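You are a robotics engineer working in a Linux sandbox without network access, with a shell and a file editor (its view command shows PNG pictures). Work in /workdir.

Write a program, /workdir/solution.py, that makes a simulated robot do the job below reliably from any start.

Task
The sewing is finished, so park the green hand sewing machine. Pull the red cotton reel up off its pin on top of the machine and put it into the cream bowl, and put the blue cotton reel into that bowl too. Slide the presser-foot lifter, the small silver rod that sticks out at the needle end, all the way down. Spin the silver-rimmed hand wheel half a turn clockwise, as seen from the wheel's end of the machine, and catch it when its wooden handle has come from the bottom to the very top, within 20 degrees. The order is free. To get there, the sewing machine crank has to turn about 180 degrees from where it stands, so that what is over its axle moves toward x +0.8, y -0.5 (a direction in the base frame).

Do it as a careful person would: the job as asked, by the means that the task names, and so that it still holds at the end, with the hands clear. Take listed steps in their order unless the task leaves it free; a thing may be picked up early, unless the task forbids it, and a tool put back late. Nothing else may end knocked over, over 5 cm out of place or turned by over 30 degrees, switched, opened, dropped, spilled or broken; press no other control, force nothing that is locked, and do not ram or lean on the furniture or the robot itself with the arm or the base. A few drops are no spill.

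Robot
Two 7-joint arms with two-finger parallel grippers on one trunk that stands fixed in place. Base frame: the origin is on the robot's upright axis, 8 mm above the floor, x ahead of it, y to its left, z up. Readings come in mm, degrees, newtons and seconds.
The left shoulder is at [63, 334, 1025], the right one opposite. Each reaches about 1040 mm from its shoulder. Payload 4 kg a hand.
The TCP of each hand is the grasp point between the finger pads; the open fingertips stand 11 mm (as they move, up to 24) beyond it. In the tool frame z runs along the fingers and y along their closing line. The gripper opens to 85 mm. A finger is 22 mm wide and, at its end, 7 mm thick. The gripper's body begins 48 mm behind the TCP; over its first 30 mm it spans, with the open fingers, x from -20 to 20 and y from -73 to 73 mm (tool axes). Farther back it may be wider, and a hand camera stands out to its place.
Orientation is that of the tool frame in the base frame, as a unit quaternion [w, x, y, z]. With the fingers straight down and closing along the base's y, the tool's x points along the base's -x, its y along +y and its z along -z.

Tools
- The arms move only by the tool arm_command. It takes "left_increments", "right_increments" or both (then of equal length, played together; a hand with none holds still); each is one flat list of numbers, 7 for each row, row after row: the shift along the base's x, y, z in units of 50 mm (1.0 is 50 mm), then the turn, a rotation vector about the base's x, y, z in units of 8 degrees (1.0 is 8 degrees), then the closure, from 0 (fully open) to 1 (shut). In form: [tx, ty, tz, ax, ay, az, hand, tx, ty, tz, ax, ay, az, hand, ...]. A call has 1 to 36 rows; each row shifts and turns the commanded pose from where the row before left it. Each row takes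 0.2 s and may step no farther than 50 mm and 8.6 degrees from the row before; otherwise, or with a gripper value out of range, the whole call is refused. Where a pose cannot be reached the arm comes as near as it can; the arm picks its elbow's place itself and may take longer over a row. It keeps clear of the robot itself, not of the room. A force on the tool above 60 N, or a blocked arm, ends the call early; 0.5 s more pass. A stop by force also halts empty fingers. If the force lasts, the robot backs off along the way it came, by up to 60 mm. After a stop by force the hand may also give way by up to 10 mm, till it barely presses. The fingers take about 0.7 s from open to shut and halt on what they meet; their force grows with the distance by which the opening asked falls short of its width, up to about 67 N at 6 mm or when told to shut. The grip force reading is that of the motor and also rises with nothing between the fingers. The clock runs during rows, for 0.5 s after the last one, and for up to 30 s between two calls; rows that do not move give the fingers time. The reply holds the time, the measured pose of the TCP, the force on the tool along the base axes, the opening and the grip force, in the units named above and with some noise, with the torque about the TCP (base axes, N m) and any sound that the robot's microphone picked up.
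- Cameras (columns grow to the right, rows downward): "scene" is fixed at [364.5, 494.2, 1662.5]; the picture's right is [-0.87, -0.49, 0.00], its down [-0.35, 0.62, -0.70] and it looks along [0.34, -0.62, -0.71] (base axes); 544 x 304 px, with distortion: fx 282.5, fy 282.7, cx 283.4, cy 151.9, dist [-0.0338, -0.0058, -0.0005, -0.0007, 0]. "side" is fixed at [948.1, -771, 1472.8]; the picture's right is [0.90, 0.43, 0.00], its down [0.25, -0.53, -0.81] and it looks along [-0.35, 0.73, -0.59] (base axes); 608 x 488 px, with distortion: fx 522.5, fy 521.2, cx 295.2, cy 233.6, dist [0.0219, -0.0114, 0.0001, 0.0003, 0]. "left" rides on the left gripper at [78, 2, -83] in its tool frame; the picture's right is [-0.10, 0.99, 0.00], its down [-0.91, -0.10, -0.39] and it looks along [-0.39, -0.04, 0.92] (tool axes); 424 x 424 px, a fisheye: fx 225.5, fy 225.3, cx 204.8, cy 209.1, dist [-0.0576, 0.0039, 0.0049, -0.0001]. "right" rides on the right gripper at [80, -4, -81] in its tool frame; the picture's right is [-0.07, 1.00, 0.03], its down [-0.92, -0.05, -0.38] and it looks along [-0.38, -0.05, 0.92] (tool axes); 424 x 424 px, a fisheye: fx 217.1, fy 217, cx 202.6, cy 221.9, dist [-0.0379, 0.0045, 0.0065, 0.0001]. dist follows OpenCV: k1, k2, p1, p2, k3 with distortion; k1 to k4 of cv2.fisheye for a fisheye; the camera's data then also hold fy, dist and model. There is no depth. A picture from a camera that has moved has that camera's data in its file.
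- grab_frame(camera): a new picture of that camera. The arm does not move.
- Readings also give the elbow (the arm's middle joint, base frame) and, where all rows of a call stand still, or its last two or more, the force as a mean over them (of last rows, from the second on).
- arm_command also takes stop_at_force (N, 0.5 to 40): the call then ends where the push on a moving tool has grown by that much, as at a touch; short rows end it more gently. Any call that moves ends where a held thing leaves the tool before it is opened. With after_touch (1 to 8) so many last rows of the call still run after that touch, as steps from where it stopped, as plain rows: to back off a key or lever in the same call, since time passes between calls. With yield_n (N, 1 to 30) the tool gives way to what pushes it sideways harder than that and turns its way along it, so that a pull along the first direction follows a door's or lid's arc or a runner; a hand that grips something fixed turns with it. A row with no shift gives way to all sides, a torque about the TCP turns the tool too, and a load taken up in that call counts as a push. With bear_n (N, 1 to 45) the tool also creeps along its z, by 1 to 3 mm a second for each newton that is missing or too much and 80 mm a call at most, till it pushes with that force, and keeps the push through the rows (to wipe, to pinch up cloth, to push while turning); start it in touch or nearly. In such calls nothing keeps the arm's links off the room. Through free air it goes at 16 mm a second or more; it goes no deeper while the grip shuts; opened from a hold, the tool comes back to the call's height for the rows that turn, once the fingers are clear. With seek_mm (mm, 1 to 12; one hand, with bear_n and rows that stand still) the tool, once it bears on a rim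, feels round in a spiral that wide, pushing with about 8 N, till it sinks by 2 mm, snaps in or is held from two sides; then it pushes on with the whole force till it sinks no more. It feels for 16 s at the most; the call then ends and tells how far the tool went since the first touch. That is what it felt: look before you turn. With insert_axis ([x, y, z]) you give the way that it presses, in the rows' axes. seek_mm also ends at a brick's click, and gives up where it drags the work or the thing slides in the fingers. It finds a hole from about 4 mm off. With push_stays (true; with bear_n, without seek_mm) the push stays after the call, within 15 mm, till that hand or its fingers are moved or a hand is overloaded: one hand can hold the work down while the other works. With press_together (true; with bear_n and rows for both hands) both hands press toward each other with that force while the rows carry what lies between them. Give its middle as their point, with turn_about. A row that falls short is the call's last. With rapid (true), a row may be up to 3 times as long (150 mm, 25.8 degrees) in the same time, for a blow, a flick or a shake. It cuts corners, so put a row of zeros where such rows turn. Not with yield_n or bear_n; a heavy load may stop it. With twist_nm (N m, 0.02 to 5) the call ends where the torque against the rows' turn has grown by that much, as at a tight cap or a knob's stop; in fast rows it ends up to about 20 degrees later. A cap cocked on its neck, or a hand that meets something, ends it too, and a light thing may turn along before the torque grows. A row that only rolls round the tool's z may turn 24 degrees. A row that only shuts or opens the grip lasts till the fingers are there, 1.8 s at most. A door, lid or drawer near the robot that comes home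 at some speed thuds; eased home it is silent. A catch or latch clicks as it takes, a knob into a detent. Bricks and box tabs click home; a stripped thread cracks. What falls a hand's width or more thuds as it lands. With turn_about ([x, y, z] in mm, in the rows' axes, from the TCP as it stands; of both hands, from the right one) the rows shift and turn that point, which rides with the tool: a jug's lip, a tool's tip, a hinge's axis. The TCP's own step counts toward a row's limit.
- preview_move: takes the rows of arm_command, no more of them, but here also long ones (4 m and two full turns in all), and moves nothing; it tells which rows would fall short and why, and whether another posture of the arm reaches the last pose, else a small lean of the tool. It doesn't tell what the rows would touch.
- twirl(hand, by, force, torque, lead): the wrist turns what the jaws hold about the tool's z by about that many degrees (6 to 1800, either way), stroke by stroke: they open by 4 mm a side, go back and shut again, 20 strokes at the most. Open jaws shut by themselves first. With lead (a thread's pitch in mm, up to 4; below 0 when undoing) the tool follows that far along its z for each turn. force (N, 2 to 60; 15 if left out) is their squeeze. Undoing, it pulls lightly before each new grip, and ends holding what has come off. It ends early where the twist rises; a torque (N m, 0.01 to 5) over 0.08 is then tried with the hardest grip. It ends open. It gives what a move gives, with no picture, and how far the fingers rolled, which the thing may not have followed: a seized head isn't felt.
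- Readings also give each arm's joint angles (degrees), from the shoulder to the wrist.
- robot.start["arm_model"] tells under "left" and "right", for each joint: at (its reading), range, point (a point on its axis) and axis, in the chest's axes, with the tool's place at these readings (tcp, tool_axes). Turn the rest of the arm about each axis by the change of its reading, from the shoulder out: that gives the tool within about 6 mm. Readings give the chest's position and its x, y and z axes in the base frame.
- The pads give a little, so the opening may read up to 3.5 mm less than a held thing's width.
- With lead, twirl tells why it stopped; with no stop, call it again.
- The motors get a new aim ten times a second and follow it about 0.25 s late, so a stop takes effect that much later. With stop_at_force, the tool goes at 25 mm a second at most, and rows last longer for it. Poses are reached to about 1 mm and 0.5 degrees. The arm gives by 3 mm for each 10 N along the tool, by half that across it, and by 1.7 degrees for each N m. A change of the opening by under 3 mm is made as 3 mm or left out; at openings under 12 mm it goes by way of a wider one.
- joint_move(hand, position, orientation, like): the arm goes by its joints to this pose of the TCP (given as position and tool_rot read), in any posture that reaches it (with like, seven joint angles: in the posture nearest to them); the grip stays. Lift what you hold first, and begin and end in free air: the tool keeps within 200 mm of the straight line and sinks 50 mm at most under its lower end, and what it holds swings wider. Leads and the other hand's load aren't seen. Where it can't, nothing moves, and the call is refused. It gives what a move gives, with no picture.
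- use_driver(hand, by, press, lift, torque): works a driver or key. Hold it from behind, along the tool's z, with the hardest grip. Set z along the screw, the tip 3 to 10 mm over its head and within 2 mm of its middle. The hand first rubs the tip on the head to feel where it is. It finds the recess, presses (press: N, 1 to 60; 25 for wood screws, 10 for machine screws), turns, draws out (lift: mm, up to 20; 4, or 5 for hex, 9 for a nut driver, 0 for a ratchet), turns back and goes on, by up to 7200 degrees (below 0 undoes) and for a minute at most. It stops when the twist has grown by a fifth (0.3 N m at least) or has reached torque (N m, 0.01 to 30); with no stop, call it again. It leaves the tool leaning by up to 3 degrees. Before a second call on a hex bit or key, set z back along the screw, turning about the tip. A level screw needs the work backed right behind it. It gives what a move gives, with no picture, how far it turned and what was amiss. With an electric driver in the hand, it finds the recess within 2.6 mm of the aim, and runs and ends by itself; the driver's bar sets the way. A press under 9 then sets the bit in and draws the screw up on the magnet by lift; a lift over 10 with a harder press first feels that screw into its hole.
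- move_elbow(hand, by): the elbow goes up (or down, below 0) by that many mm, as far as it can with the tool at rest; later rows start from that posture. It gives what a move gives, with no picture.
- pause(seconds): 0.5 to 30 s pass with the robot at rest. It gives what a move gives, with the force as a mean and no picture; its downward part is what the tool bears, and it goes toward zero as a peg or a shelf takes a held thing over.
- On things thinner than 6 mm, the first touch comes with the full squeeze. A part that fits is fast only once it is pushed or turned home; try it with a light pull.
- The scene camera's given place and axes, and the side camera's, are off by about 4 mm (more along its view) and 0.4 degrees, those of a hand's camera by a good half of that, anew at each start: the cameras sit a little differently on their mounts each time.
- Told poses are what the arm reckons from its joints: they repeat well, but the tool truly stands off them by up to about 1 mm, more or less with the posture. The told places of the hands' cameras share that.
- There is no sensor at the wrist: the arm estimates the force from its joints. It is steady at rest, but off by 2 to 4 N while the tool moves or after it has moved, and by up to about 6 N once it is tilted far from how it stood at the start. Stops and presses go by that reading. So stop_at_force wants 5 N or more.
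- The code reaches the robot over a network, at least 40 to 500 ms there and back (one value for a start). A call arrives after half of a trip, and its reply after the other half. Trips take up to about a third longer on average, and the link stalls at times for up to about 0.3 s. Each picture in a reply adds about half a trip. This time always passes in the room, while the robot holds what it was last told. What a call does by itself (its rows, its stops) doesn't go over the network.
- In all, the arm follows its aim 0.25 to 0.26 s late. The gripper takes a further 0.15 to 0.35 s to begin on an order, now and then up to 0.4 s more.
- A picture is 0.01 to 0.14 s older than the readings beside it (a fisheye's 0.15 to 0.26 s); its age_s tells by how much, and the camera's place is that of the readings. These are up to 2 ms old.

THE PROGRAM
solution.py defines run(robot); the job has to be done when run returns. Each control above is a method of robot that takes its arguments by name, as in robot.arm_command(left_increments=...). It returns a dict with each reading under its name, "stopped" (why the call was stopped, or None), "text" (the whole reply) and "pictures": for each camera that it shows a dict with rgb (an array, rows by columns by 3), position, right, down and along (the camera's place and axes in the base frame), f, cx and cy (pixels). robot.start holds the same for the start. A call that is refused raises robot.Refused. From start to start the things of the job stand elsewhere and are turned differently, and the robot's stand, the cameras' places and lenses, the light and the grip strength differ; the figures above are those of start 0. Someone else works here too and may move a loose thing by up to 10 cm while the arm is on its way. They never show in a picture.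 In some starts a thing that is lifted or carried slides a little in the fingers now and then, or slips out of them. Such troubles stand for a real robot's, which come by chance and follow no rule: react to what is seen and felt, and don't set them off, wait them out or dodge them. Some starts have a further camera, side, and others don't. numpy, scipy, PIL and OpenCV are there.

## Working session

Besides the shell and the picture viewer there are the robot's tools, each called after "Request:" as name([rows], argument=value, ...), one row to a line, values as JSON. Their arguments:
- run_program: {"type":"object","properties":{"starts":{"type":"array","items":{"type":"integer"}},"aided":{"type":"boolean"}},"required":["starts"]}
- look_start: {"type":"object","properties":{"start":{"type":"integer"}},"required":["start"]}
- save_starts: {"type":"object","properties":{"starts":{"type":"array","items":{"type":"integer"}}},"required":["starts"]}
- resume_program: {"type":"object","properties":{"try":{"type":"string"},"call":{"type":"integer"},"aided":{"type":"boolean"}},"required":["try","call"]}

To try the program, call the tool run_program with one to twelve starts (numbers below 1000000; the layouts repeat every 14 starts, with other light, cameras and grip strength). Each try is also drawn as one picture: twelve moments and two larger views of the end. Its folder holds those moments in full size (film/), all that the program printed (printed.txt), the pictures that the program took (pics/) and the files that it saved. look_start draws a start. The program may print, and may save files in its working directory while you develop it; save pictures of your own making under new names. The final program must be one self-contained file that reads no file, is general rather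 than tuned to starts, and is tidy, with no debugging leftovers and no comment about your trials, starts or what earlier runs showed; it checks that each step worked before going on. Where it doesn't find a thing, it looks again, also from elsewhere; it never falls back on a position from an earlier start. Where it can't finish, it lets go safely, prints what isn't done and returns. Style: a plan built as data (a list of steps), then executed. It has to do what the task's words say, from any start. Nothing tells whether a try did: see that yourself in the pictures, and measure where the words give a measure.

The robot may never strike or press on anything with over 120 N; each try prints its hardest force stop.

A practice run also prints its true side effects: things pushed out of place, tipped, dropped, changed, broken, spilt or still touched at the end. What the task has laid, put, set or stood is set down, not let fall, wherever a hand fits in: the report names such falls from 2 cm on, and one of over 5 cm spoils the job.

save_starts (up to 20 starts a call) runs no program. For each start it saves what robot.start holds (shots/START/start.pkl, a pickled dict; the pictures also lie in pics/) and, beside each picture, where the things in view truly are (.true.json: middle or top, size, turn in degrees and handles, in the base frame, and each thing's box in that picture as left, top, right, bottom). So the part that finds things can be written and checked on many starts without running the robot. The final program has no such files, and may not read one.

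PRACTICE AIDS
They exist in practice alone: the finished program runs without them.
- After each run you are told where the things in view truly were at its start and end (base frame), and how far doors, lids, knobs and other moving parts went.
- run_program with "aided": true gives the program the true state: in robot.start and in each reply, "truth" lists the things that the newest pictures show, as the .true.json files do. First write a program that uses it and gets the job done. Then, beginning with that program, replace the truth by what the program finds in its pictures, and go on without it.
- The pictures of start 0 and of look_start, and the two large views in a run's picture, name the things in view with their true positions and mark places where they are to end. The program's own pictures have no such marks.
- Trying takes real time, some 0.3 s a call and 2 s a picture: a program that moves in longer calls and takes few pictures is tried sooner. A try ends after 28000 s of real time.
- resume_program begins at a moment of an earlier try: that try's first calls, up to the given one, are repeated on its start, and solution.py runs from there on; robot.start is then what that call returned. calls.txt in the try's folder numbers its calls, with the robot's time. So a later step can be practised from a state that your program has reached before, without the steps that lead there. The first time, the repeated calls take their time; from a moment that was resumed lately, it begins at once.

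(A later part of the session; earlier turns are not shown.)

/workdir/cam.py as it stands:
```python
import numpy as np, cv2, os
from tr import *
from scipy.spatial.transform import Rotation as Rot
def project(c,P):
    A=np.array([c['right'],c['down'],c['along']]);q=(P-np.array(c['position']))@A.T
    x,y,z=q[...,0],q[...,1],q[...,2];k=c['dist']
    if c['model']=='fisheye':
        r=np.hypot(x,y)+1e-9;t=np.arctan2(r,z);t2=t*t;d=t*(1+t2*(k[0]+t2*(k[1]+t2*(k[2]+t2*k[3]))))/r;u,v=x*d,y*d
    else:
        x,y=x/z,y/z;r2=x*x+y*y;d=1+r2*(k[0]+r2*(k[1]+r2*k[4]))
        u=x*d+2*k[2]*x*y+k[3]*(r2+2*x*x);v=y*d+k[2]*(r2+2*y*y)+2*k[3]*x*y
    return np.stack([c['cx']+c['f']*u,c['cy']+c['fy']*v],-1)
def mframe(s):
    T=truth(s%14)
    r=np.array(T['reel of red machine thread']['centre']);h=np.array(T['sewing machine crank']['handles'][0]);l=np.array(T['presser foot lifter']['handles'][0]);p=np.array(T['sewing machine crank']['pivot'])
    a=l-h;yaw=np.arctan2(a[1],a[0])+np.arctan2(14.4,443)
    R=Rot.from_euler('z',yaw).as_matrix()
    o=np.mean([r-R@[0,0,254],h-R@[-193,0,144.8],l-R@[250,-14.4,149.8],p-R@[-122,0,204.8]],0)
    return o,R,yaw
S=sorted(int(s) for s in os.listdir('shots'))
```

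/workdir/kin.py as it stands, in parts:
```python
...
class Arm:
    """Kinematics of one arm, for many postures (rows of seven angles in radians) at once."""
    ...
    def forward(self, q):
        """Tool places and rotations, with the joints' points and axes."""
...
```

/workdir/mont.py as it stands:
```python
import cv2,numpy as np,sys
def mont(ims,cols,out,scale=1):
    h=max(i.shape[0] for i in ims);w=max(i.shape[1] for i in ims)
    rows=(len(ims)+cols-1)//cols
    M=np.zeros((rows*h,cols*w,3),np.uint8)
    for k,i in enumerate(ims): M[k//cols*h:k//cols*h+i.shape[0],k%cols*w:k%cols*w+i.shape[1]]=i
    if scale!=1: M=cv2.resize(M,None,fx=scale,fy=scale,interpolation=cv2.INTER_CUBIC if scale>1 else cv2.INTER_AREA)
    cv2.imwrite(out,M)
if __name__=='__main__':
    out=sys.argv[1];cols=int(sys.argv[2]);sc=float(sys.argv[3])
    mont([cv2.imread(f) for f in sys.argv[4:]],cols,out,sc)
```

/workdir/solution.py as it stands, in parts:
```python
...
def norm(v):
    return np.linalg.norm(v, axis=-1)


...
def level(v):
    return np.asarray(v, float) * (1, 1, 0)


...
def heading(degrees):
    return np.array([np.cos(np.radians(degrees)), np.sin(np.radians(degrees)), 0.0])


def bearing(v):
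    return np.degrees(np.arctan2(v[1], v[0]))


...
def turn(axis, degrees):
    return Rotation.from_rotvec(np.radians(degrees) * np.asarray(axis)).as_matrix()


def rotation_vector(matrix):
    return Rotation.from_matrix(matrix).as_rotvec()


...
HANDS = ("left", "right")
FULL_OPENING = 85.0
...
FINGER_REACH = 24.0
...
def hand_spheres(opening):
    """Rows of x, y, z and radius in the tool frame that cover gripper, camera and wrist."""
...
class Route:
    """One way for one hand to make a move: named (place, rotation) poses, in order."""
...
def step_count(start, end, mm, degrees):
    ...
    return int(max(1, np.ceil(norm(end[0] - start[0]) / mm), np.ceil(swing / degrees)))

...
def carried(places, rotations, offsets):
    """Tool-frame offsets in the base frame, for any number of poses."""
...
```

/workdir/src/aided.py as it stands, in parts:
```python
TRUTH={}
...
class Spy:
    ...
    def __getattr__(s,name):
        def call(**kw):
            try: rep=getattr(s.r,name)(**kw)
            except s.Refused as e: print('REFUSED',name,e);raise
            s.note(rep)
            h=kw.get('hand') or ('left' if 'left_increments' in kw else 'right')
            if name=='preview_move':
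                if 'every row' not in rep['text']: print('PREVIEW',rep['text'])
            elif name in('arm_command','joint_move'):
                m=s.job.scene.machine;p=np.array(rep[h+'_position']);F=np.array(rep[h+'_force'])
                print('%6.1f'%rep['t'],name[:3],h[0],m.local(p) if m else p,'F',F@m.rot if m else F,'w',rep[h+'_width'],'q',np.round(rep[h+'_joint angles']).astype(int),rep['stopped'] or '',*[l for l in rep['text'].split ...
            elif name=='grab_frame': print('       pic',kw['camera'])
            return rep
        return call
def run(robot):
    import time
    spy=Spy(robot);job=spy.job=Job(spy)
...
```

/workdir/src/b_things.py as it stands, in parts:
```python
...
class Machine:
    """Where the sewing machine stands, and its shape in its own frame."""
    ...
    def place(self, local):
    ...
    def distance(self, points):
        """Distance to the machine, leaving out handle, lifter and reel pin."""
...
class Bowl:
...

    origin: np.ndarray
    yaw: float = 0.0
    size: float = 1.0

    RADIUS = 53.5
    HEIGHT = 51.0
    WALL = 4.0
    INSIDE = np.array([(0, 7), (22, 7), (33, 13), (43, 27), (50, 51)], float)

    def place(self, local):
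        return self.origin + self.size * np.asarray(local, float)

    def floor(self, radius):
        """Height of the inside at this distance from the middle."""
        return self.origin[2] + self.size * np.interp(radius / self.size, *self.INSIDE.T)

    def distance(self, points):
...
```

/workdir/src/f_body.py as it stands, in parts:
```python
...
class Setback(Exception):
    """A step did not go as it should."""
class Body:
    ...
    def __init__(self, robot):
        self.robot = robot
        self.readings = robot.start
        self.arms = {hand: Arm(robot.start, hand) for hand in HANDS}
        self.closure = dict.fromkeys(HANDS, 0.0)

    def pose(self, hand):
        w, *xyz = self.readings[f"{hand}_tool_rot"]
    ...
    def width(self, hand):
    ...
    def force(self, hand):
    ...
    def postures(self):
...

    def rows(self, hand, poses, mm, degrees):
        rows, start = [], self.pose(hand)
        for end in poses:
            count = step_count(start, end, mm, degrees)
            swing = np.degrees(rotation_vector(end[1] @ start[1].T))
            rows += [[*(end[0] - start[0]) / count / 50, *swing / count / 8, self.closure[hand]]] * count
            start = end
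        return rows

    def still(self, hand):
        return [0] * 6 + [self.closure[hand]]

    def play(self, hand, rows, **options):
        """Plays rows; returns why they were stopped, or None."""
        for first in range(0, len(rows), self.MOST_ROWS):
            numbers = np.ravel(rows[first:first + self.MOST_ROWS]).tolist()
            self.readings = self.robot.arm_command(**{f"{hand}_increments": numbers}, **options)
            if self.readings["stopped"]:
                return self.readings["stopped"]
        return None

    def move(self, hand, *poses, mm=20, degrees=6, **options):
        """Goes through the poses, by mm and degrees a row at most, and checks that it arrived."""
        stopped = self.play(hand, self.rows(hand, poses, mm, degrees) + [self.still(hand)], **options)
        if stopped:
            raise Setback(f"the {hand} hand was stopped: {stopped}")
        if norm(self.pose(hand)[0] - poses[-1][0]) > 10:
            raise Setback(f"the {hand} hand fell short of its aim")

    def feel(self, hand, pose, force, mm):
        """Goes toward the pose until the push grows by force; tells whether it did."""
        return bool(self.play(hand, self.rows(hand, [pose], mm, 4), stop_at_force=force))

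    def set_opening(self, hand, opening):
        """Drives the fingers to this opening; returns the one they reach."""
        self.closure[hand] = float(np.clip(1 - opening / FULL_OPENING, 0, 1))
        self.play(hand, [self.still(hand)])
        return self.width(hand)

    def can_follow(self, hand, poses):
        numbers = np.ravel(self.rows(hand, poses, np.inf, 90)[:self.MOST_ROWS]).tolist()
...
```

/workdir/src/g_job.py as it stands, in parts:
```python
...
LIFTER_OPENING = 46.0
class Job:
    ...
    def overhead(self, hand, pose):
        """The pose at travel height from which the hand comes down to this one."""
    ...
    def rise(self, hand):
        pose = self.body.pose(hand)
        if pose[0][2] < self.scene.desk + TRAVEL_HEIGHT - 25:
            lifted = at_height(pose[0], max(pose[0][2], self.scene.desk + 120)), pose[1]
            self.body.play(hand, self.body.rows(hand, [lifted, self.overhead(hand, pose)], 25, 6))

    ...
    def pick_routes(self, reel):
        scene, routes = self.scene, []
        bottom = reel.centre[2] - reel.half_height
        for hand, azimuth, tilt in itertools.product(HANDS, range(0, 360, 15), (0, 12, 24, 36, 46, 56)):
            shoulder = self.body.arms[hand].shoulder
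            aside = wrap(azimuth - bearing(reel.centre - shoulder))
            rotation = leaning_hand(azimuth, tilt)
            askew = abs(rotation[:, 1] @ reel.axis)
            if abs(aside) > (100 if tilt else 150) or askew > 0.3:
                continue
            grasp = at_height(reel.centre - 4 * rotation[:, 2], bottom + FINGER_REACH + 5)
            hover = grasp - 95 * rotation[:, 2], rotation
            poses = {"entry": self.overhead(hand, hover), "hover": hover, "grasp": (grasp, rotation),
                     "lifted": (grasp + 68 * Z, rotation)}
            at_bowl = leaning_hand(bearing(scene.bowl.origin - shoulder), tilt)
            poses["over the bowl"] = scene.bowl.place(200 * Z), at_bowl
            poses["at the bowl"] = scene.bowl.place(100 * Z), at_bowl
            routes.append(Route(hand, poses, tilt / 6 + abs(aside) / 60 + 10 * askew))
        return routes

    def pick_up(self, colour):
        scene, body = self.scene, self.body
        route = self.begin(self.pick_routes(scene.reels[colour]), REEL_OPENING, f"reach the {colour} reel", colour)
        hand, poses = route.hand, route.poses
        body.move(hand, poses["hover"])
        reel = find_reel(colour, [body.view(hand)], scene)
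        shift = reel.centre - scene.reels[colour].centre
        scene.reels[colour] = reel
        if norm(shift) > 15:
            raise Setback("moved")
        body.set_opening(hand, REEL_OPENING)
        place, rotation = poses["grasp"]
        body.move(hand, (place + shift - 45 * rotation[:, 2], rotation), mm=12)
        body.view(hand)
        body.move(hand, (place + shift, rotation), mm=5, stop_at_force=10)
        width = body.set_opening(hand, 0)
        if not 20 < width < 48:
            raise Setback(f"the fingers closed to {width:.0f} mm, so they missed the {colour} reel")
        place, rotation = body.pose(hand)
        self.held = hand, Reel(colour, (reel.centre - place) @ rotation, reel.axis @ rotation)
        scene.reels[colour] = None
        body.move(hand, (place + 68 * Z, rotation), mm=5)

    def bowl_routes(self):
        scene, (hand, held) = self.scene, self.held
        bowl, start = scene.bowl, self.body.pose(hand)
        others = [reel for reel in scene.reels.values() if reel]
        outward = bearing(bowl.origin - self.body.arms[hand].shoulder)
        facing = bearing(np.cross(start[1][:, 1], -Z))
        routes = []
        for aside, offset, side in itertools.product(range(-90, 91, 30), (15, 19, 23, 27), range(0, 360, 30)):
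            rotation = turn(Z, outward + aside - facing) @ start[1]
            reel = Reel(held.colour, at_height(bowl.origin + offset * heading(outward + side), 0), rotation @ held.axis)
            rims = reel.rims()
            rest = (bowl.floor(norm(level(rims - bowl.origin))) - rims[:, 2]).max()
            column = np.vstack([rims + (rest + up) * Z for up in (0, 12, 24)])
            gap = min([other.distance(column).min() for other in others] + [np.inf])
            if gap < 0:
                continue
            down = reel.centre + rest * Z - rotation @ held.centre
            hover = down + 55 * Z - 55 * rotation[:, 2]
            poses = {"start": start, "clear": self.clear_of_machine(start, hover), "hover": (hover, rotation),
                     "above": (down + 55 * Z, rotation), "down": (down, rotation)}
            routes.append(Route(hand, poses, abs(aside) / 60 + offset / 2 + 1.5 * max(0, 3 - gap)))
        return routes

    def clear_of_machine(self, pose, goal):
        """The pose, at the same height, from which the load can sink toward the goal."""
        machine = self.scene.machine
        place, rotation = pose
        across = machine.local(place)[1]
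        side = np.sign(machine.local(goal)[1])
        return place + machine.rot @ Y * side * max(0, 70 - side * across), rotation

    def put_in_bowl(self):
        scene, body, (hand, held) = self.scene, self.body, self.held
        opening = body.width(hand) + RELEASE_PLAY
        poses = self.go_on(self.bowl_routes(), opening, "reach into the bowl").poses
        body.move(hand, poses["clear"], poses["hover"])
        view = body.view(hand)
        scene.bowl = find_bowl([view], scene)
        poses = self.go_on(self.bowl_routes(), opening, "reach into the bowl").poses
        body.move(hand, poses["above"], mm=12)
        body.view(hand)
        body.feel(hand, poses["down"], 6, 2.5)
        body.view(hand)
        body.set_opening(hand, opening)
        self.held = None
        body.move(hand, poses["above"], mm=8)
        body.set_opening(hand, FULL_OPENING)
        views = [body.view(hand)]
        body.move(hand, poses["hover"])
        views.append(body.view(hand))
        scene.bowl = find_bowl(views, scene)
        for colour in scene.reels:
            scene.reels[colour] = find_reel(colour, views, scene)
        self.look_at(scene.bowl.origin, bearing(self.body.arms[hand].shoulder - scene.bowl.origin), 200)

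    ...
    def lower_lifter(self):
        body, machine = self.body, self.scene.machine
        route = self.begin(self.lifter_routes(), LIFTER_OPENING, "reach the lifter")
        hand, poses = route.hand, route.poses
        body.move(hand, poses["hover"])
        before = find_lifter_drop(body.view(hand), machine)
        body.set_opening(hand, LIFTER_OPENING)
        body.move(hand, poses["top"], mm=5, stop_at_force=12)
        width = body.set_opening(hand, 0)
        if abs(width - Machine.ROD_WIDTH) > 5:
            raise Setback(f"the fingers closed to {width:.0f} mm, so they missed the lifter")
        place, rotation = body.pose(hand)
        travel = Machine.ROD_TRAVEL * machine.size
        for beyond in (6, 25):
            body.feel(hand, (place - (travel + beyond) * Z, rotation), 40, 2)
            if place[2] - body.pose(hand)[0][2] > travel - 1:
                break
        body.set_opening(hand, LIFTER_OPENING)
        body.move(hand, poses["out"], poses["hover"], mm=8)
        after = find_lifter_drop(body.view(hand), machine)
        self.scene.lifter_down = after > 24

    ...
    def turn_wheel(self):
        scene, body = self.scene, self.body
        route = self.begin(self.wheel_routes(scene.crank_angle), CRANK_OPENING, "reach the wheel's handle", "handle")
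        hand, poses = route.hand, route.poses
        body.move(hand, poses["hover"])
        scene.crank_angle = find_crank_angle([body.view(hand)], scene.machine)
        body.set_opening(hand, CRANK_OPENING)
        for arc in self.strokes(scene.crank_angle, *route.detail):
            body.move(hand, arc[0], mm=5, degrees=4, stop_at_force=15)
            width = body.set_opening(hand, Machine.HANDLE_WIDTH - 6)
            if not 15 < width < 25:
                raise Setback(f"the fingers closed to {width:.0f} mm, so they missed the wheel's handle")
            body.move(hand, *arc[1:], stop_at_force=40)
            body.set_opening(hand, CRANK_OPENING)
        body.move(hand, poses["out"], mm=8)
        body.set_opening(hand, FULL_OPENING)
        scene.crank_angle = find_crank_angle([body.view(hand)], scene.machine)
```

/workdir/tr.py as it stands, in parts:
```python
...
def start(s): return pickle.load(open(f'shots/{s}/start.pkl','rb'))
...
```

```bash
cd /workdir; grep -v REFUSED runs/006_start0/printed.txt | grep -v "pic " | head -42 | cut -c1-170; echo; grep -v "pic " runs/006_start2/printed.txt | sed -n 5,45p | cut -c1-170;  python3 mont.py v/a.png 5 0.85 $(ls runs/006_start0/pics/*.png | tail -n +5) $(ls runs/006_start2/pics/*.png | tail -n +15 | head -8)
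```

```text
== survey () cpu 0.2
   8.5 joi r [-287.6  302.1  429.9] F [0.9 1.  0.8] w 85.1 q [10 -2 11 83  0 98  1] 
  13.1 joi l [237.1 302.4 407.4] F [ 1.5 -0.9  0.6] w 85.1 q [  7  30   1  56 -31  78  64] 
  18.8 joi l [275.8 662.3 430.2] F [ 0.6 -1.4 -0.7] w 85.1 q [ 3 -1  4 83  0 98  1] 
  22.0 joi r [-138.3  286.2  408.2] F [-1.3 -0.  -3.8] w 85.1 q [ 21 -10   0 105  10  52 -18] 
   truth red [ 114.  -448.   253.8] 0
   truth blue [ -18.  -247.    20.8] 0
== stow_reel ('red',) cpu 0.6
  27.1 joi r [-108.8  122.8  409.9] F [ 1.1  0.9 -2.9] w 85.1 q [  0   8   0  87 -11  50  19] 
  29.6 arm r [-42.7  39.6 341.5] F [ 0.3 -1.4 -1.1] w 85.1 q [  1  24   0  78 -11  43  19] 
   truth red [ 114.  -448.   253.8] 0
  32.5 arm r [-43.   39.3 342. ] F [ 0.8 -0.8 -1.5] w 62.3 q [  1  24   0  78 -12  43  20] 
  34.4 arm r [-20.2  19.8 300.6] F [-0.6 -1.3 -0.8] w 62.3 q [  2  30  -1  77 -12  39  20] 
  38.6 arm r [ -1.7   2.1 265.2] F [ 0.3  0.3 -0.8] w 62.3 q [  3  34   0  75 -11  36  19] 
  40.3 arm r [ -1.8   1.9 265.2] F [ 0.2  0.4 -0.8] w 32.0 q [  3  34   0  75 -11  36  19] 
  44.0 arm r [ -2.1   2.1 334. ] F [ 1.4 -0.7 -4.2] w 32.0 q [  4  32   1  66 -10  47  17] 
  50.7 arm r [260.2 323.3 149.1] F [-1.1 -0.9 -0.2] w 32.0 q [ 18  53 -26  67  -6  35  47] 
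  54.7 arm r [291.5 331.5 104.1] F [-0.9 -0.8 -0.3] w 32.0 q [ 21  59 -24  62  -5  34  46] 
  61.4 arm r [290.8 331.6  49.2] F [-0.3 -1.5  1. ] w 32.0 q [ 21  63 -25  64  -5  27  48] 
  64.2 arm r [290.9 331.5  49.7] F [-0.4 -1.6  1.1] w 43.2 q [ 21  63 -25  64  -5  27  48] 
  66.5 arm r [291.3 331.7 105.7] F [ 1.4 -1.  -3.2] w 43.2 q [ 22  58 -23  63  -7  33  47] 
  68.2 arm r [291.2 331.6 105.5] F [ 1.3 -1.2 -3.1] w 85.1 q [ 22  58 -23  63  -7  33  47] 
  71.2 arm r [259.5 323.9 149.3] F [ 0.5 -0.8 -3.1] w 85.1 q [ 18  52 -24  67  -7  35  48] 
   truth red [-2.  -6.  21.8] 0
   truth blue [ -18.  -247.    20.8] 0
  76.0 arm r [154.2 357.2 409.8] F [ 1.2 -0.8 -1.7] w 85.1 q [ 12  27 -27  64 -10  63  40] 
  79.1 joi r [ 80.8 404.4 414.9] F [ 1.8 -0.  -2.3] w 85.1 q [40 18 -2 67  1 74  0] 
== stow_reel ('blue',) cpu 2.8
  85.0 joi r [  8.9 250.7 410.4] F [ 1.3  1.5 -2.4] w 85.1 q [ 13  20  -1  66 -17  78  47] 
  89.2 arm r [ 57.9 218.1 114.7] F [ 0.1 -0.8  1.1] w 85.1 q [ 12  40  -5  89 -23  35  62] 
   truth blue [ -18.  -247.    20.8] 0
  92.0 arm r [ 57.9 218.  115.3] F [ 0.3 -0.8  1.2] w 62.3 q [ 12  40  -5  89 -23  35  62] 
  94.0 arm r [ 78.3 218.7  70.1] F [-0.3  0.1 -1. ] w 62.3 q [ 12  46  -7  88 -23  31  62] 
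  98.4 arm r [ 96.7 219.2  28.5] F [-0.3 -1.2  0.5] w 62.3 q [ 13  51  -7  85 -23  28  62] 
  99.9 arm r [ 96.7 219.1  28.8] F [-0.2 -1.4  0.9] w 31.3 q [ 13  51  -7  86 -23  28  62] 
 103.6 arm r [ 97.4 219.6  98.1] F [-1.1 -1.8 -2.5] w 31.3 q [ 16  45  -3  83 -24  36  60] 
SETBACK no clear way to reach into the bowl
 104.9 arm r [ 97.3 219.7  97.8] F [-1.  -1.7 -2.4] w 50.4 q [ 16  45  -3  83 -24  36  60] 
 108.6 arm r [ 19.  266.2 409.4] F [0.8 0.5 0.6] w 50.4 q [ 16  19   0  67 -17  77  46] 
 112.1 joi r [-288.3  302.2  430.4] F [ 2.  -1.3 -0.2] w 50.4 q [ 4 -1  5 83  0 98  1] 
 114.5 joi l [ 99.6 394.1 415.2] F [ 1.4 -0.1 -1.8] w 85.1 q [34 13  0 73  0 73 -1] 
   truth blue [   7.  -298.    15.8] 90

  27.9 joi r [-186.1  343.5  406.1] F [-0.1 -1.6 -3.1] w 85.3 q [ 23  26  -3  67 -25  53  42] 
   truth red [ 318.  -144.   253.8] 0
   truth blue [  88.  -108.    20.8] 0
== stow_reel ('red',) cpu 0.6
  33.0 joi r [-475.5  709.   429.9] F [-0.2  0.2 -0.2] w 85.3 q [ 4 -1  5 83  0 98  1] 
  37.0 joi l [ 56.4 172.3 409.8] F [ 1.2 -1.1 -0.1] w 85.3 q [-3 16 -2 84  0 35  1] 
  39.5 arm l [ 22.   67.9 330.9] F [-0.7  0.2  0.6] w 85.3 q [-1 33  0 72 -2 28  2] 
   truth red [ 318.  -144.   253.8] 0
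  42.4 arm l [ 22.2  68.1 331. ] F [-0.7  0.4  0.6] w 62.4 q [-1 33  0 72 -2 28  2] 
  44.2 arm l [ 11.6  33.7 295.6] F [0.  0.1 1.9] w 62.4 q [-1 39  0 67 -2 28  3] 
  48.5 arm l [  0.    2.7 264.4] F [-0.2 -0.5  0.5] w 62.4 q [ 0 45  1 61 -2 28  2] 
  50.0 arm l [  0.1   2.8 264.7] F [-0.2 -0.5  0.5] w 30.4 q [ 0 45  1 61 -2 28  2] 
  53.7 arm l [  0.1   2.8 333.2] F [ 0.1  1.8 -1.2] w 30.4 q [ 0 43  1 52 -2 39  2] 
  60.3 arm l [305.4 254.2 148.6] F [ 0.4  0.3 -0.2] w 30.4 q [-67  64 -54  66   2  78 104] 
  64.4 arm l [263.1 271.4 109.8] F [ 0.  -0.9 -1.2] w 30.4 q [-77  56 -54 102  -7  32  92] 
  70.8 arm l [262.5 271.   55.3] F [0.4 0.4 1. ] w 30.4 q [-76  63 -51 102  -5  27  94] 
  73.7 arm l [262.5 271.   55.6] F [0.4 0.1 1.1] w 41.1 q [-76  63 -51 102  -5  27  94] 
  76.0 arm l [262.6 270.7 110.1] F [-1.7  0.3 -1.6] w 41.6 q [-77  57 -54 102  -7  32  91] 
  78.0 arm l [262.5 270.8 109.9] F [-1.7  0.2 -1.6] w 85.3 q [-77  57 -54 102  -7  32  91] 
  80.8 arm l [297.8 290.2 148.1] F [ 1.9  0.1 -0.7] w 85.3 q [-83  53 -56 100  -7  40  92] 
   truth red [12.  -6.  21.8] 0
   truth blue [  89.  -107.    20.8] 0
  85.3 arm l [298.1 290.4 410. ] F [1.2 2.1 0. ] w 85.3 q [-85  33 -64  75 -15  74  76] 
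  90.1 joi l [245.4 502.2 415.1] F [-0.9 -0.9 -0.4] w 85.3 q [-18 -19   0 103  -1  75   2] 
== stow_reel ('blue',) cpu 2.4
  95.4 joi l [119.8 255.4 409.8] F [0.7 0.6 0.3] w 85.3 q [-6 24 -1 55 -1 88  5] 
  99.5 arm l [114.5 226.2 121.8] F [0.8 1.3 1.8] w 85.3 q [-6 37 -1 88 -1 43  6] 
   truth blue [  89.  -107.    20.8] 0
 102.4 arm l [114.5 226.1 122.1] F [0.7 1.2 1.7] w 62.4 q [-6 37 -1 88 -1 43  6] 
 104.3 arm l [108.8 217.   71.6] F [ 1.9 -0.6  3. ] w 62.4 q [-6 43 -1 88 -1 38  6] 
 108.3 arm l [106.8 207.7  28.9] F [ 2.4  0.4 -0.6] w 62.4 q [-5 48 -1 88 -1 33  5] 
 109.9 arm l [107.6 207.6  29.3] F [0.7 0.6 0. ] w 30.7 q [-6 48 -1 88  0 33  6] 
 113.6 arm l [106.7 207.9  97.7] F [ 0.5  1.6 -2.6] w 30.7 q [-6 42 -1 85  0 42  6] 
 116.8 arm l [239.5 293.4 159. ] F [ 0.5 -0.4  0.5] w 30.7 q [-14  25   4 102  -3  41   3] 
 120.4 arm l [237.7 281.8 105.2] F [ 0.1 -1.9  0.8] w 30.7 q [-15  31   3 104  -4  33   4] 
 127.0 arm l [237.4 282.1  49.9] F [-1.1  0.4  0. ] w 30.7 q [-16  37   2 106  -4  24   5] 
 129.9 arm l [237.4 281.8  50.3] F [-1.1  0.4  0.2] w 41.6 q [-16  37   2 106  -4  25   5] 
 132.2 arm l [238.6 281.1 106.3] F [ 0.1  0.9 -0.1] w 41.6 q [-15  31   3 104  -4  33   4] 
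 133.8 arm l [238.6 281.3 106.1] F [0.1 0.8 0. ] w 85.3 q [-15  31   3 104  -4  33   4] 
 136.7 arm l [237.6 292.5 158.9] F [ 1.8 -1.3  0.4] w 85.3 q [-14  25   4 102  -3  41   3] 
   truth red [16.  -1.  22.8] 4
```

View /workdir/v/a.png

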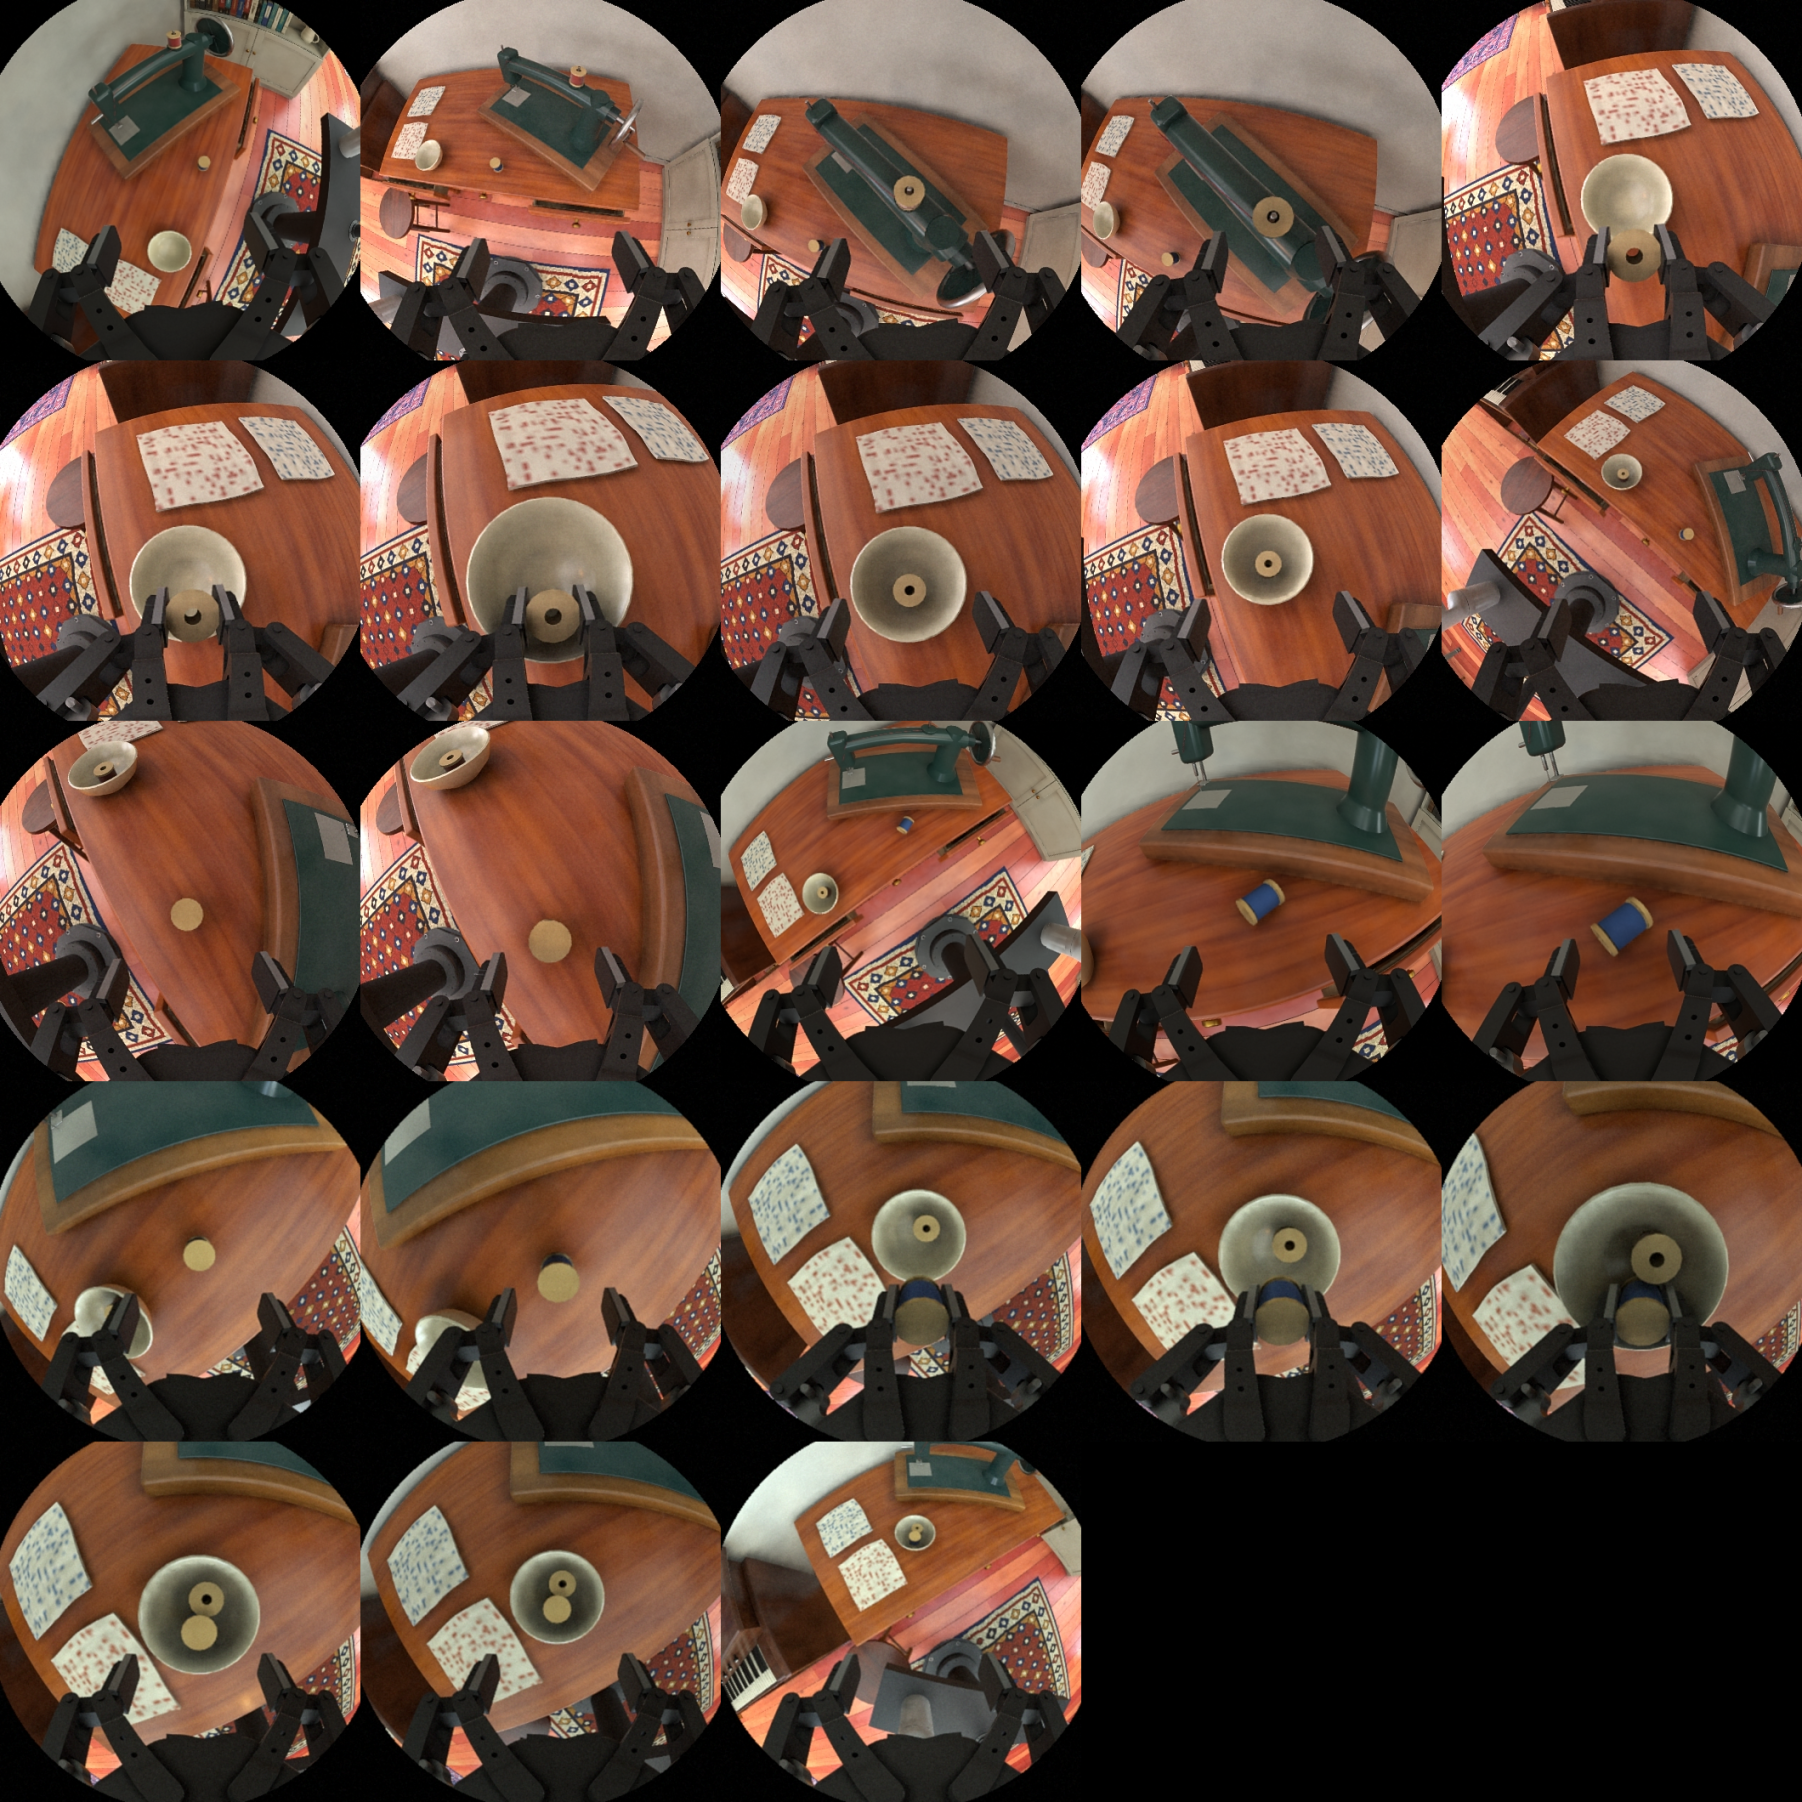

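```bash
cd /workdir; grep -v "pic " runs/006_start0/printed.txt | sed -n 43,56p | cut -c1-150; grep -v "pic " runs/006_start2/printed.txt | sed -n 46,72p | cut -c1-200; cat > t2.py <<'E'
from kin import *
from cam import mframe,start
np.set_printoptions(precision=0,suppress=True,linewidth=200)
A=Arm(start(0),'left');o,R,_=mframe(0)
q=np.radians(np.linspace([47,14,-2,94,-124,-34,109],[3,-1,4,83,0,98,1],9));t,r,_,_=A.forward(q);print(np.c_[(t-o)@R,100*r[:,:,2]])
E
python3 t2.py
```

```text
 123.6 joi l [ 55.5 358.6 409.9] F [ 1.4 -2.   0.4] w 85.1 q [  49    6   -7  104 -119  -38  100] 
 128.3 arm l [ 44.7 249.4  76.9] F [2.8 0.8 1.3] w 85.1 q [ 50  51  -1 107 -51 -40  22] 
   truth blue [   7.  -298.    15.8] 90
 131.3 arm l [ 44.7 249.4  76.8] F [2.8 0.8 1.2] w 62.3 q [ 50  51  -1 107 -51 -40  22] 
 133.2 arm l [ 56.1 209.7  49.2] F [2.6 0.5 3.1] w 62.3 q [ 49  56   0  99 -50 -37  23] 
 137.4 arm l [ 68.3 174.5  24.2] F [ 1.  -0.2  0.7] w 62.3 q [ 46  61   1  92 -48 -34  23] 
 139.4 arm l [ 68.  174.6  24. ] F [ 1.  -0.4  1.1] w 51.3 q [ 46  61   1  92 -48 -34  23] 
SETBACK the fingers closed to 51 mm, so they missed the blue reel
 141.0 arm l [ 68.  174.6  24. ] F [ 1.  -0.6  0.9] w 52.4 q [ 46  61   1  92 -48 -34  23] 
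 141.9 arm r [-287.9  302.1  430.2] F [ 0.8 -1.  -1. ] w 50.4 q [ 4 -1  5 83  0 98  1] 
 146.2 arm l [ 75.1 284.  409.8] F [ 1.9 -0.3  1.4] w 52.4 q [  47   14   -2   94 -124  -34  109] 
REFUSED joint_move it found no way there; nothing moved
REFUSED joint_move it found no way there; nothing moved
REFUSED joint_move it found no way there; nothing moved
   truth blue [-14.   -3.   28.8] 4
 141.2 arm l [238.  292.7 409.9] F [-0.3  0.5 -1.5] w 85.3 q [-14  16   5  67  -2  85   2] 
 143.9 joi l [245.4 501.6 415.1] F [ 0.  -0.5  0.2] w 85.3 q [-17 -19   0 103   0  75   1] 
== lower_lifter () cpu 3.8
 150.9 joi l [273.8 165.6 409.8] F [ 0.7  1.6 -0.4] w 85.3 q [-33  12   2 106 -89  31   7] 
 154.6 arm l [276.4  54.6 182.5] F [-0.1  1.2 -1.4] w 85.3 q [ -27   45    7  101 -133   41   52] 
 157.2 arm l [276.3  54.8 182.8] F [-0.   1.3 -1.5] w 46.0 q [ -27   45    7  101 -133   41   52] 
 161.1 arm l [257.8 -10.  150.7] F [ 0.  -0.9 -0.8] w 46.3 q [ -24   53    6   88 -134   36   50] 
 162.5 arm l [258.3 -10.1 151.4] F [ 1.8 -1.  -0.3] w 9.6 q [ -25   53    5   88 -134   36   50] 
 166.6 arm l [258.5 -10.4 125.9] F [-1.6  1.8  8.7] w 9.6 q [ -24   56    7   88 -137   39   52] 
 170.1 arm l [258.5 -10.6 125.2] F [-0.1 13.9 32.9] w 9.6 q [ -25   58    6   89 -139   42   56] 
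 171.6 arm l [257.5 -11.8 103.3] F [ 1.9  1.  14.8] w 48.4 q [ -24   59    6   88 -139   41   56] 
 175.2 arm l [277.6  57.1 171.8] F [ 0.3 -1.9  0.2] w 45.5 q [ -27   46    7  101 -133   42   52] 
SETBACK the left hand fell short of its aim
 176.3 arm l [277.5  57.  171.9] F [ 1.7 -1.2 -1.8] w 49.7 q [ -27   46    7  101 -132   41   52] 
 179.4 arm l [274.7 167.6 408.6] F [-1.3 -1.8  0.1] w 49.7 q [-33  12   2 105 -85  30   3] 
 180.7 joi l [273.5 165.6 409.4] F [-1.3 -0.  -0.4] w 49.7 q [-34  12   1 106 -90  30   8] 
 184.3 arm l [276.4  55.  183.6] F [-0.3 -0.4  0.9] w 49.7 q [ -27   45    6  101 -133   41   53] 
 187.2 arm l [276.5  55.1 184. ] F [-0.4 -0.4  1.1] w 45.5 q [ -27   45    6  101 -133   41   53] 
 191.2 arm l [260.4   0.8 157.7] F [-0.6  5.2  0.9] w 46.0 q [ -25   52    5   90 -134   36   51] stopped in row 16 (left hand): the force on the tool changed by as much as was asked; the commanded po
SETBACK the left hand was stopped: stopped in row 16 (left hand): the force on the tool changed by as much as was asked; the commanded pose now lies on the row's line, as far along as the tool got
 192.3 arm l [260.3   0.8 156.1] F [-1.   1.1 -1.5] w 49.9 q [ -25   52    5   91 -134   37   52] 
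== turn_wheel () cpu 4.3
 195.8 arm l [259.7 110.8 411. ] F [-0.5 -0.3 -1.1] w 49.9 q [-33  18  -3  97 -85  26   1] 
 207.8 joi l [-140.4  171.2  409.9] F [-0.7 -2.3  0.3] w 49.9 q [ 34  39   1  93 121  66 -51] 
 211.8 arm l [-199.4   78.6  138. ] F [ 0.1 -2.5  1.4] w 49.9 q [ 31  77   2  65 126  68 -62] 
 214.7 arm l [-199.6   78.7  138. ] F [-0.9 -1.9  2. ] w 43.9 q [ 31  77   2  65 126  68 -61] 
[[  74.  285.  413.   80.  -22.  -56.]
 [  78.  240.  501.   85.  -40.  -34.]
 [  67.  230.  563.   80.  -57.  -20.]
 [  54.  247.  584.   69.  -70.  -20.]
 [  56.  284.  565.   56.  -76.  -32.]
 [  85.  341.  517.   45.  -71.  -54.]
 [ 143.  422.  465.   34.  -54.  -77.]
 [ 214.  530.  430.   20.  -28.  -94.]
 [ 277.  661.  429.   -0.   -0. -100.]]
```

```bash
cd /workdir; python3 - <<'E'
import re
def sub(f,a,b):
    s=open(f).read();assert s.count(a)==1,(f,a,s.count(a));open(f,'w').write(s.replace(a,b))
def span(f,a,b,new):
    s=open(f).read();i=s.index(a);j=s.index(b,i) if b else len(s);open(f,'w').write(s[:i]+new+s[j:])
open('ed.py','w').write('''def sub(f,a,b):
    f='src/'+f;s=open(f).read();assert s.count(a)==1,(f,a,s.count(a));open(f,'w').write(s.replace(a,b))
def span(f,a,b,new):
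    f='src/'+f;s=open(f).read();i=s.index(a);j=s.index(b,i) if b else len(s);open(f,'w').write(s[:i]+new+s[j:])
''')
f='src/f_body.py'
sub(f,"        self.closure = dict.fromkeys(HANDS, 0.0)\n","        self.closure = dict.fromkeys(HANDS, 0.0)\n        self.aim = {hand: self.pose(hand) for hand in HANDS}\n")
span(f,"    def rows(self",None,'''    def rows(self, hand, poses, mm, degrees):
        rows, start = [], self.aim[hand]
        for end in poses:
            count = step_count(start, end, mm, degrees)
            swing = np.degrees(rotation_vector(end[1] @ start[1].T))
            rows += [[*(end[0] - start[0]) / count / 50, *swing / count / 8, self.closure[hand]]] * count
            start = end
        return rows

    def drive(self, hand, *poses, mm=20, degrees=6, **options):
        """Leads the hand's aim through the poses, by mm and degrees a row at most.

        Returns why it was stopped, or None.
        """
        rows = self.rows(hand, poses, mm, degrees) + [[0] * 6 + [self.closure[hand]]]
        for first in range(0, len(rows), self.MOST_ROWS):
            numbers = np.ravel(rows[first:first + self.MOST_ROWS]).tolist()
            self.readings = self.robot.arm_command(**{f"{hand}_increments": numbers}, **options)
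            if self.readings["stopped"]:
                self.aim[hand] = self.pose(hand)
                return self.readings["stopped"]
        if poses:
            self.aim[hand] = poses[-1]
        return None

    def move(self, hand, *poses, **options):
        """Goes through the poses in free air and checks that the hand arrived."""
        for way in (poses, poses[-1:]):
            stopped = self.drive(hand, *way, **options)
            if stopped:
                raise Setback(stopped)
            if step_count(self.pose(hand), poses[-1], 3, 2) == 1:
                return
            self.aim[hand] = self.pose(hand)
        if step_count(self.pose(hand), poses[-1], 6, 4) > 1:
            raise Setback(f"the {hand} hand fell short of its aim")

    def set_opening(self, hand, opening):
        """Drives the fingers to this opening; returns the one they reach."""
        self.closure[hand] = float(np.clip(1 - opening / FULL_OPENING, 0, 1))
        self.drive(hand)
        return self.width(hand)

    def can_follow(self, hand, poses):
        numbers = np.ravel(self.rows(hand, poses, np.inf, 90)[:self.MOST_ROWS]).tolist()
        try:
            return "fall short" not in self.robot.preview_move(**{f"{hand}_increments": numbers})["text"]
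        except self.robot.Refused:
            return False

    def swing_to(self, hand, pose, posture, halvings=2):
        """Goes to the pose by the joints, in halves if it must; tells whether it got there."""
        x, y, z, w = Rotation.from_matrix(pose[1]).as_quat().tolist()
        try:
            self.readings = self.robot.joint_move(hand=hand, position=pose[0].tolist(), orientation=[w, x, y, z],
                                                  like=np.degrees(posture).tolist())
        except self.robot.Refused:
            halfway = (self.postures[hand] + posture) / 2
            tcp, tool, _, _ = self.arms[hand].forward(halfway[None])
            return (halvings > 0 and self.swing_to(hand, (tcp[0], tool[0]), halfway, halvings - 1)
                    and self.swing_to(hand, pose, posture, halvings - 1))
        arrived = step_count(self.pose(hand), pose, 6, 4) == 1
        self.aim[hand] = pose if arrived else self.pose(hand)
        return arrived


''')
f='src/b_things.py'
sub(f,"[(0, 7), (22, 7), (33, 13), (43, 27), (50, 51)]","[(0, 4), (29, 4), (35, 10), (42, 22), (47, 36), (50, 51)]")
f='src/g_job.py'
sub(f,"self.body.play(hand, self.body.rows(hand, [lifted, self.overhead(hand, pose)], 25, 6))","self.body.drive(hand, lifted, self.overhead(hand, pose), mm=25)")
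sub(f,"bottom + FINGER_REACH + 5)","bottom + max(FINGER_REACH + 4, 1.6 * reel.half_height))")
span(f,"    def bowl_routes","    def clear_of_machine",'''    def bowl_routes(self, opening):
        """Ways to lower the held reel into the bowl as far as it and the hand fit."""
        scene, (hand, held) = self.scene, self.held
        bowl, start = scene.bowl, self.body.pose(hand)
        outward = bearing(bowl.origin - self.body.arms[hand].shoulder)
        facing = bearing(np.cross(start[1][:, 1], -Z))
        rims = held.rims()
        spheres = np.vstack([hand_spheres(opening) + (0, 0, 0, 2.5), np.column_stack([rims, np.full(len(rims), 0.5)])])
        heights = np.arange(130, 20, -2.0)[:, None] * Z
        routes = []
        for aside, offset, side in itertools.product(range(-90, 91, 30), (16, 19, 22, 26, 31), range(0, 360, 30)):
            rotation = turn(Z, outward + aside - facing) @ start[1]
            column = bowl.origin + offset * heading(outward + side) - level(rotation @ held.centre) + heights
            points = carried(column, rotation, spheres[:, :3])
            gaps = np.min([thing.distance(points) for thing in (bowl, *scene.reels.values()) if thing], 0)
            down = column[max(np.argmax((gaps < spheres[:, 3]).any(1)) - 1, 0)]
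            hover = down + 55 * Z - 55 * rotation[:, 2]
            poses = {"start": start, "clear": self.clear_of_machine(start, hover), "hover": (hover, rotation),
                     "above": (down + 55 * Z, rotation), "down": (down, rotation)}
            routes.append(Route(hand, poses, abs(aside) / 60 + offset / 8 + (down[2] - scene.desk) / 2))
        return routes

''')
s=open(f).read().replace("self.bowl_routes()","self.bowl_routes(opening)");open(f,'w').write(s)
sub(f,'body.feel(hand, poses["down"], 6, 2.5)','body.drive(hand, poses["down"], mm=2.5, stop_at_force=6)')
span(f,"        place, rotation = body.pose(hand)\n        travel","        body.set_opening(hand, LIFTER_OPENING)\n        body.move(hand, poses[\"out\"]",'''        place, rotation = body.pose(hand)
        slid, resting = 0.0, body.force(hand)
        for push in range(int(Machine.ROD_TRAVEL) + 4, 80, 5):
            body.drive(hand, (place - push * Z, rotation), mm=2.5, stop_at_force=40)
            earlier, slid = slid, place[2] - body.pose(hand)[0][2]
            at_stop = slid > 0.8 * Machine.ROD_TRAVEL and slid - earlier < 1
            if at_stop or norm(body.force(hand) - resting) > 45:
                break
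        body.drive(hand, (body.pose(hand)[0], rotation), mm=4)
''')
sub(f,"body.move(hand, *arc[1:], stop_at_force=40)","body.drive(hand, *arc[1:], stop_at_force=40)")
f='src/aided.py'
sub(f,"            elif name=='grab_frame': print('       pic',kw['camera'])","""            elif name=='grab_frame':
                import pickle,traceback
                s.n=getattr(s,'__dict__').get('n',0)+1;where=[f.name for f in traceback.extract_stack()][-5:-2]
                print('       pic',s.n,kw['camera'],where)
                pickle.dump(dict(name=kw['camera'],picture=rep['pictures'][kw['camera']],spheres=s.job.body.spheres(),readings={k:v for k,v in s.job.body.readings.items() if k!='pictures'},truth=dict(TRUTH),seen=[t['name'] for t in rep.get('truth') or []],where=where,held=s.job.held and s.job.held[1].colour),open('view%03d.pkl'%s.n,'wb'))""")
E
cat src/[a-g]_*.py src/aided.py > solution.py; python3 -c "import solution"
cat >> solution.py <<'E'
_run=run
def run(robot):
    import sys,io,contextlib,traceback
    with open('log.txt','w') as f, contextlib.redirect_stdout(f):
        try:_run(robot)
        except Exception: traceback.print_exc(file=f)
    print(''.join(l[:200] for l in open('log.txt') if l.startswith(('SETBACK','REFUSED','PREVIEW','Traceback')) or 'stopped' in l)[:900])
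E
```

```text
(no output)
```

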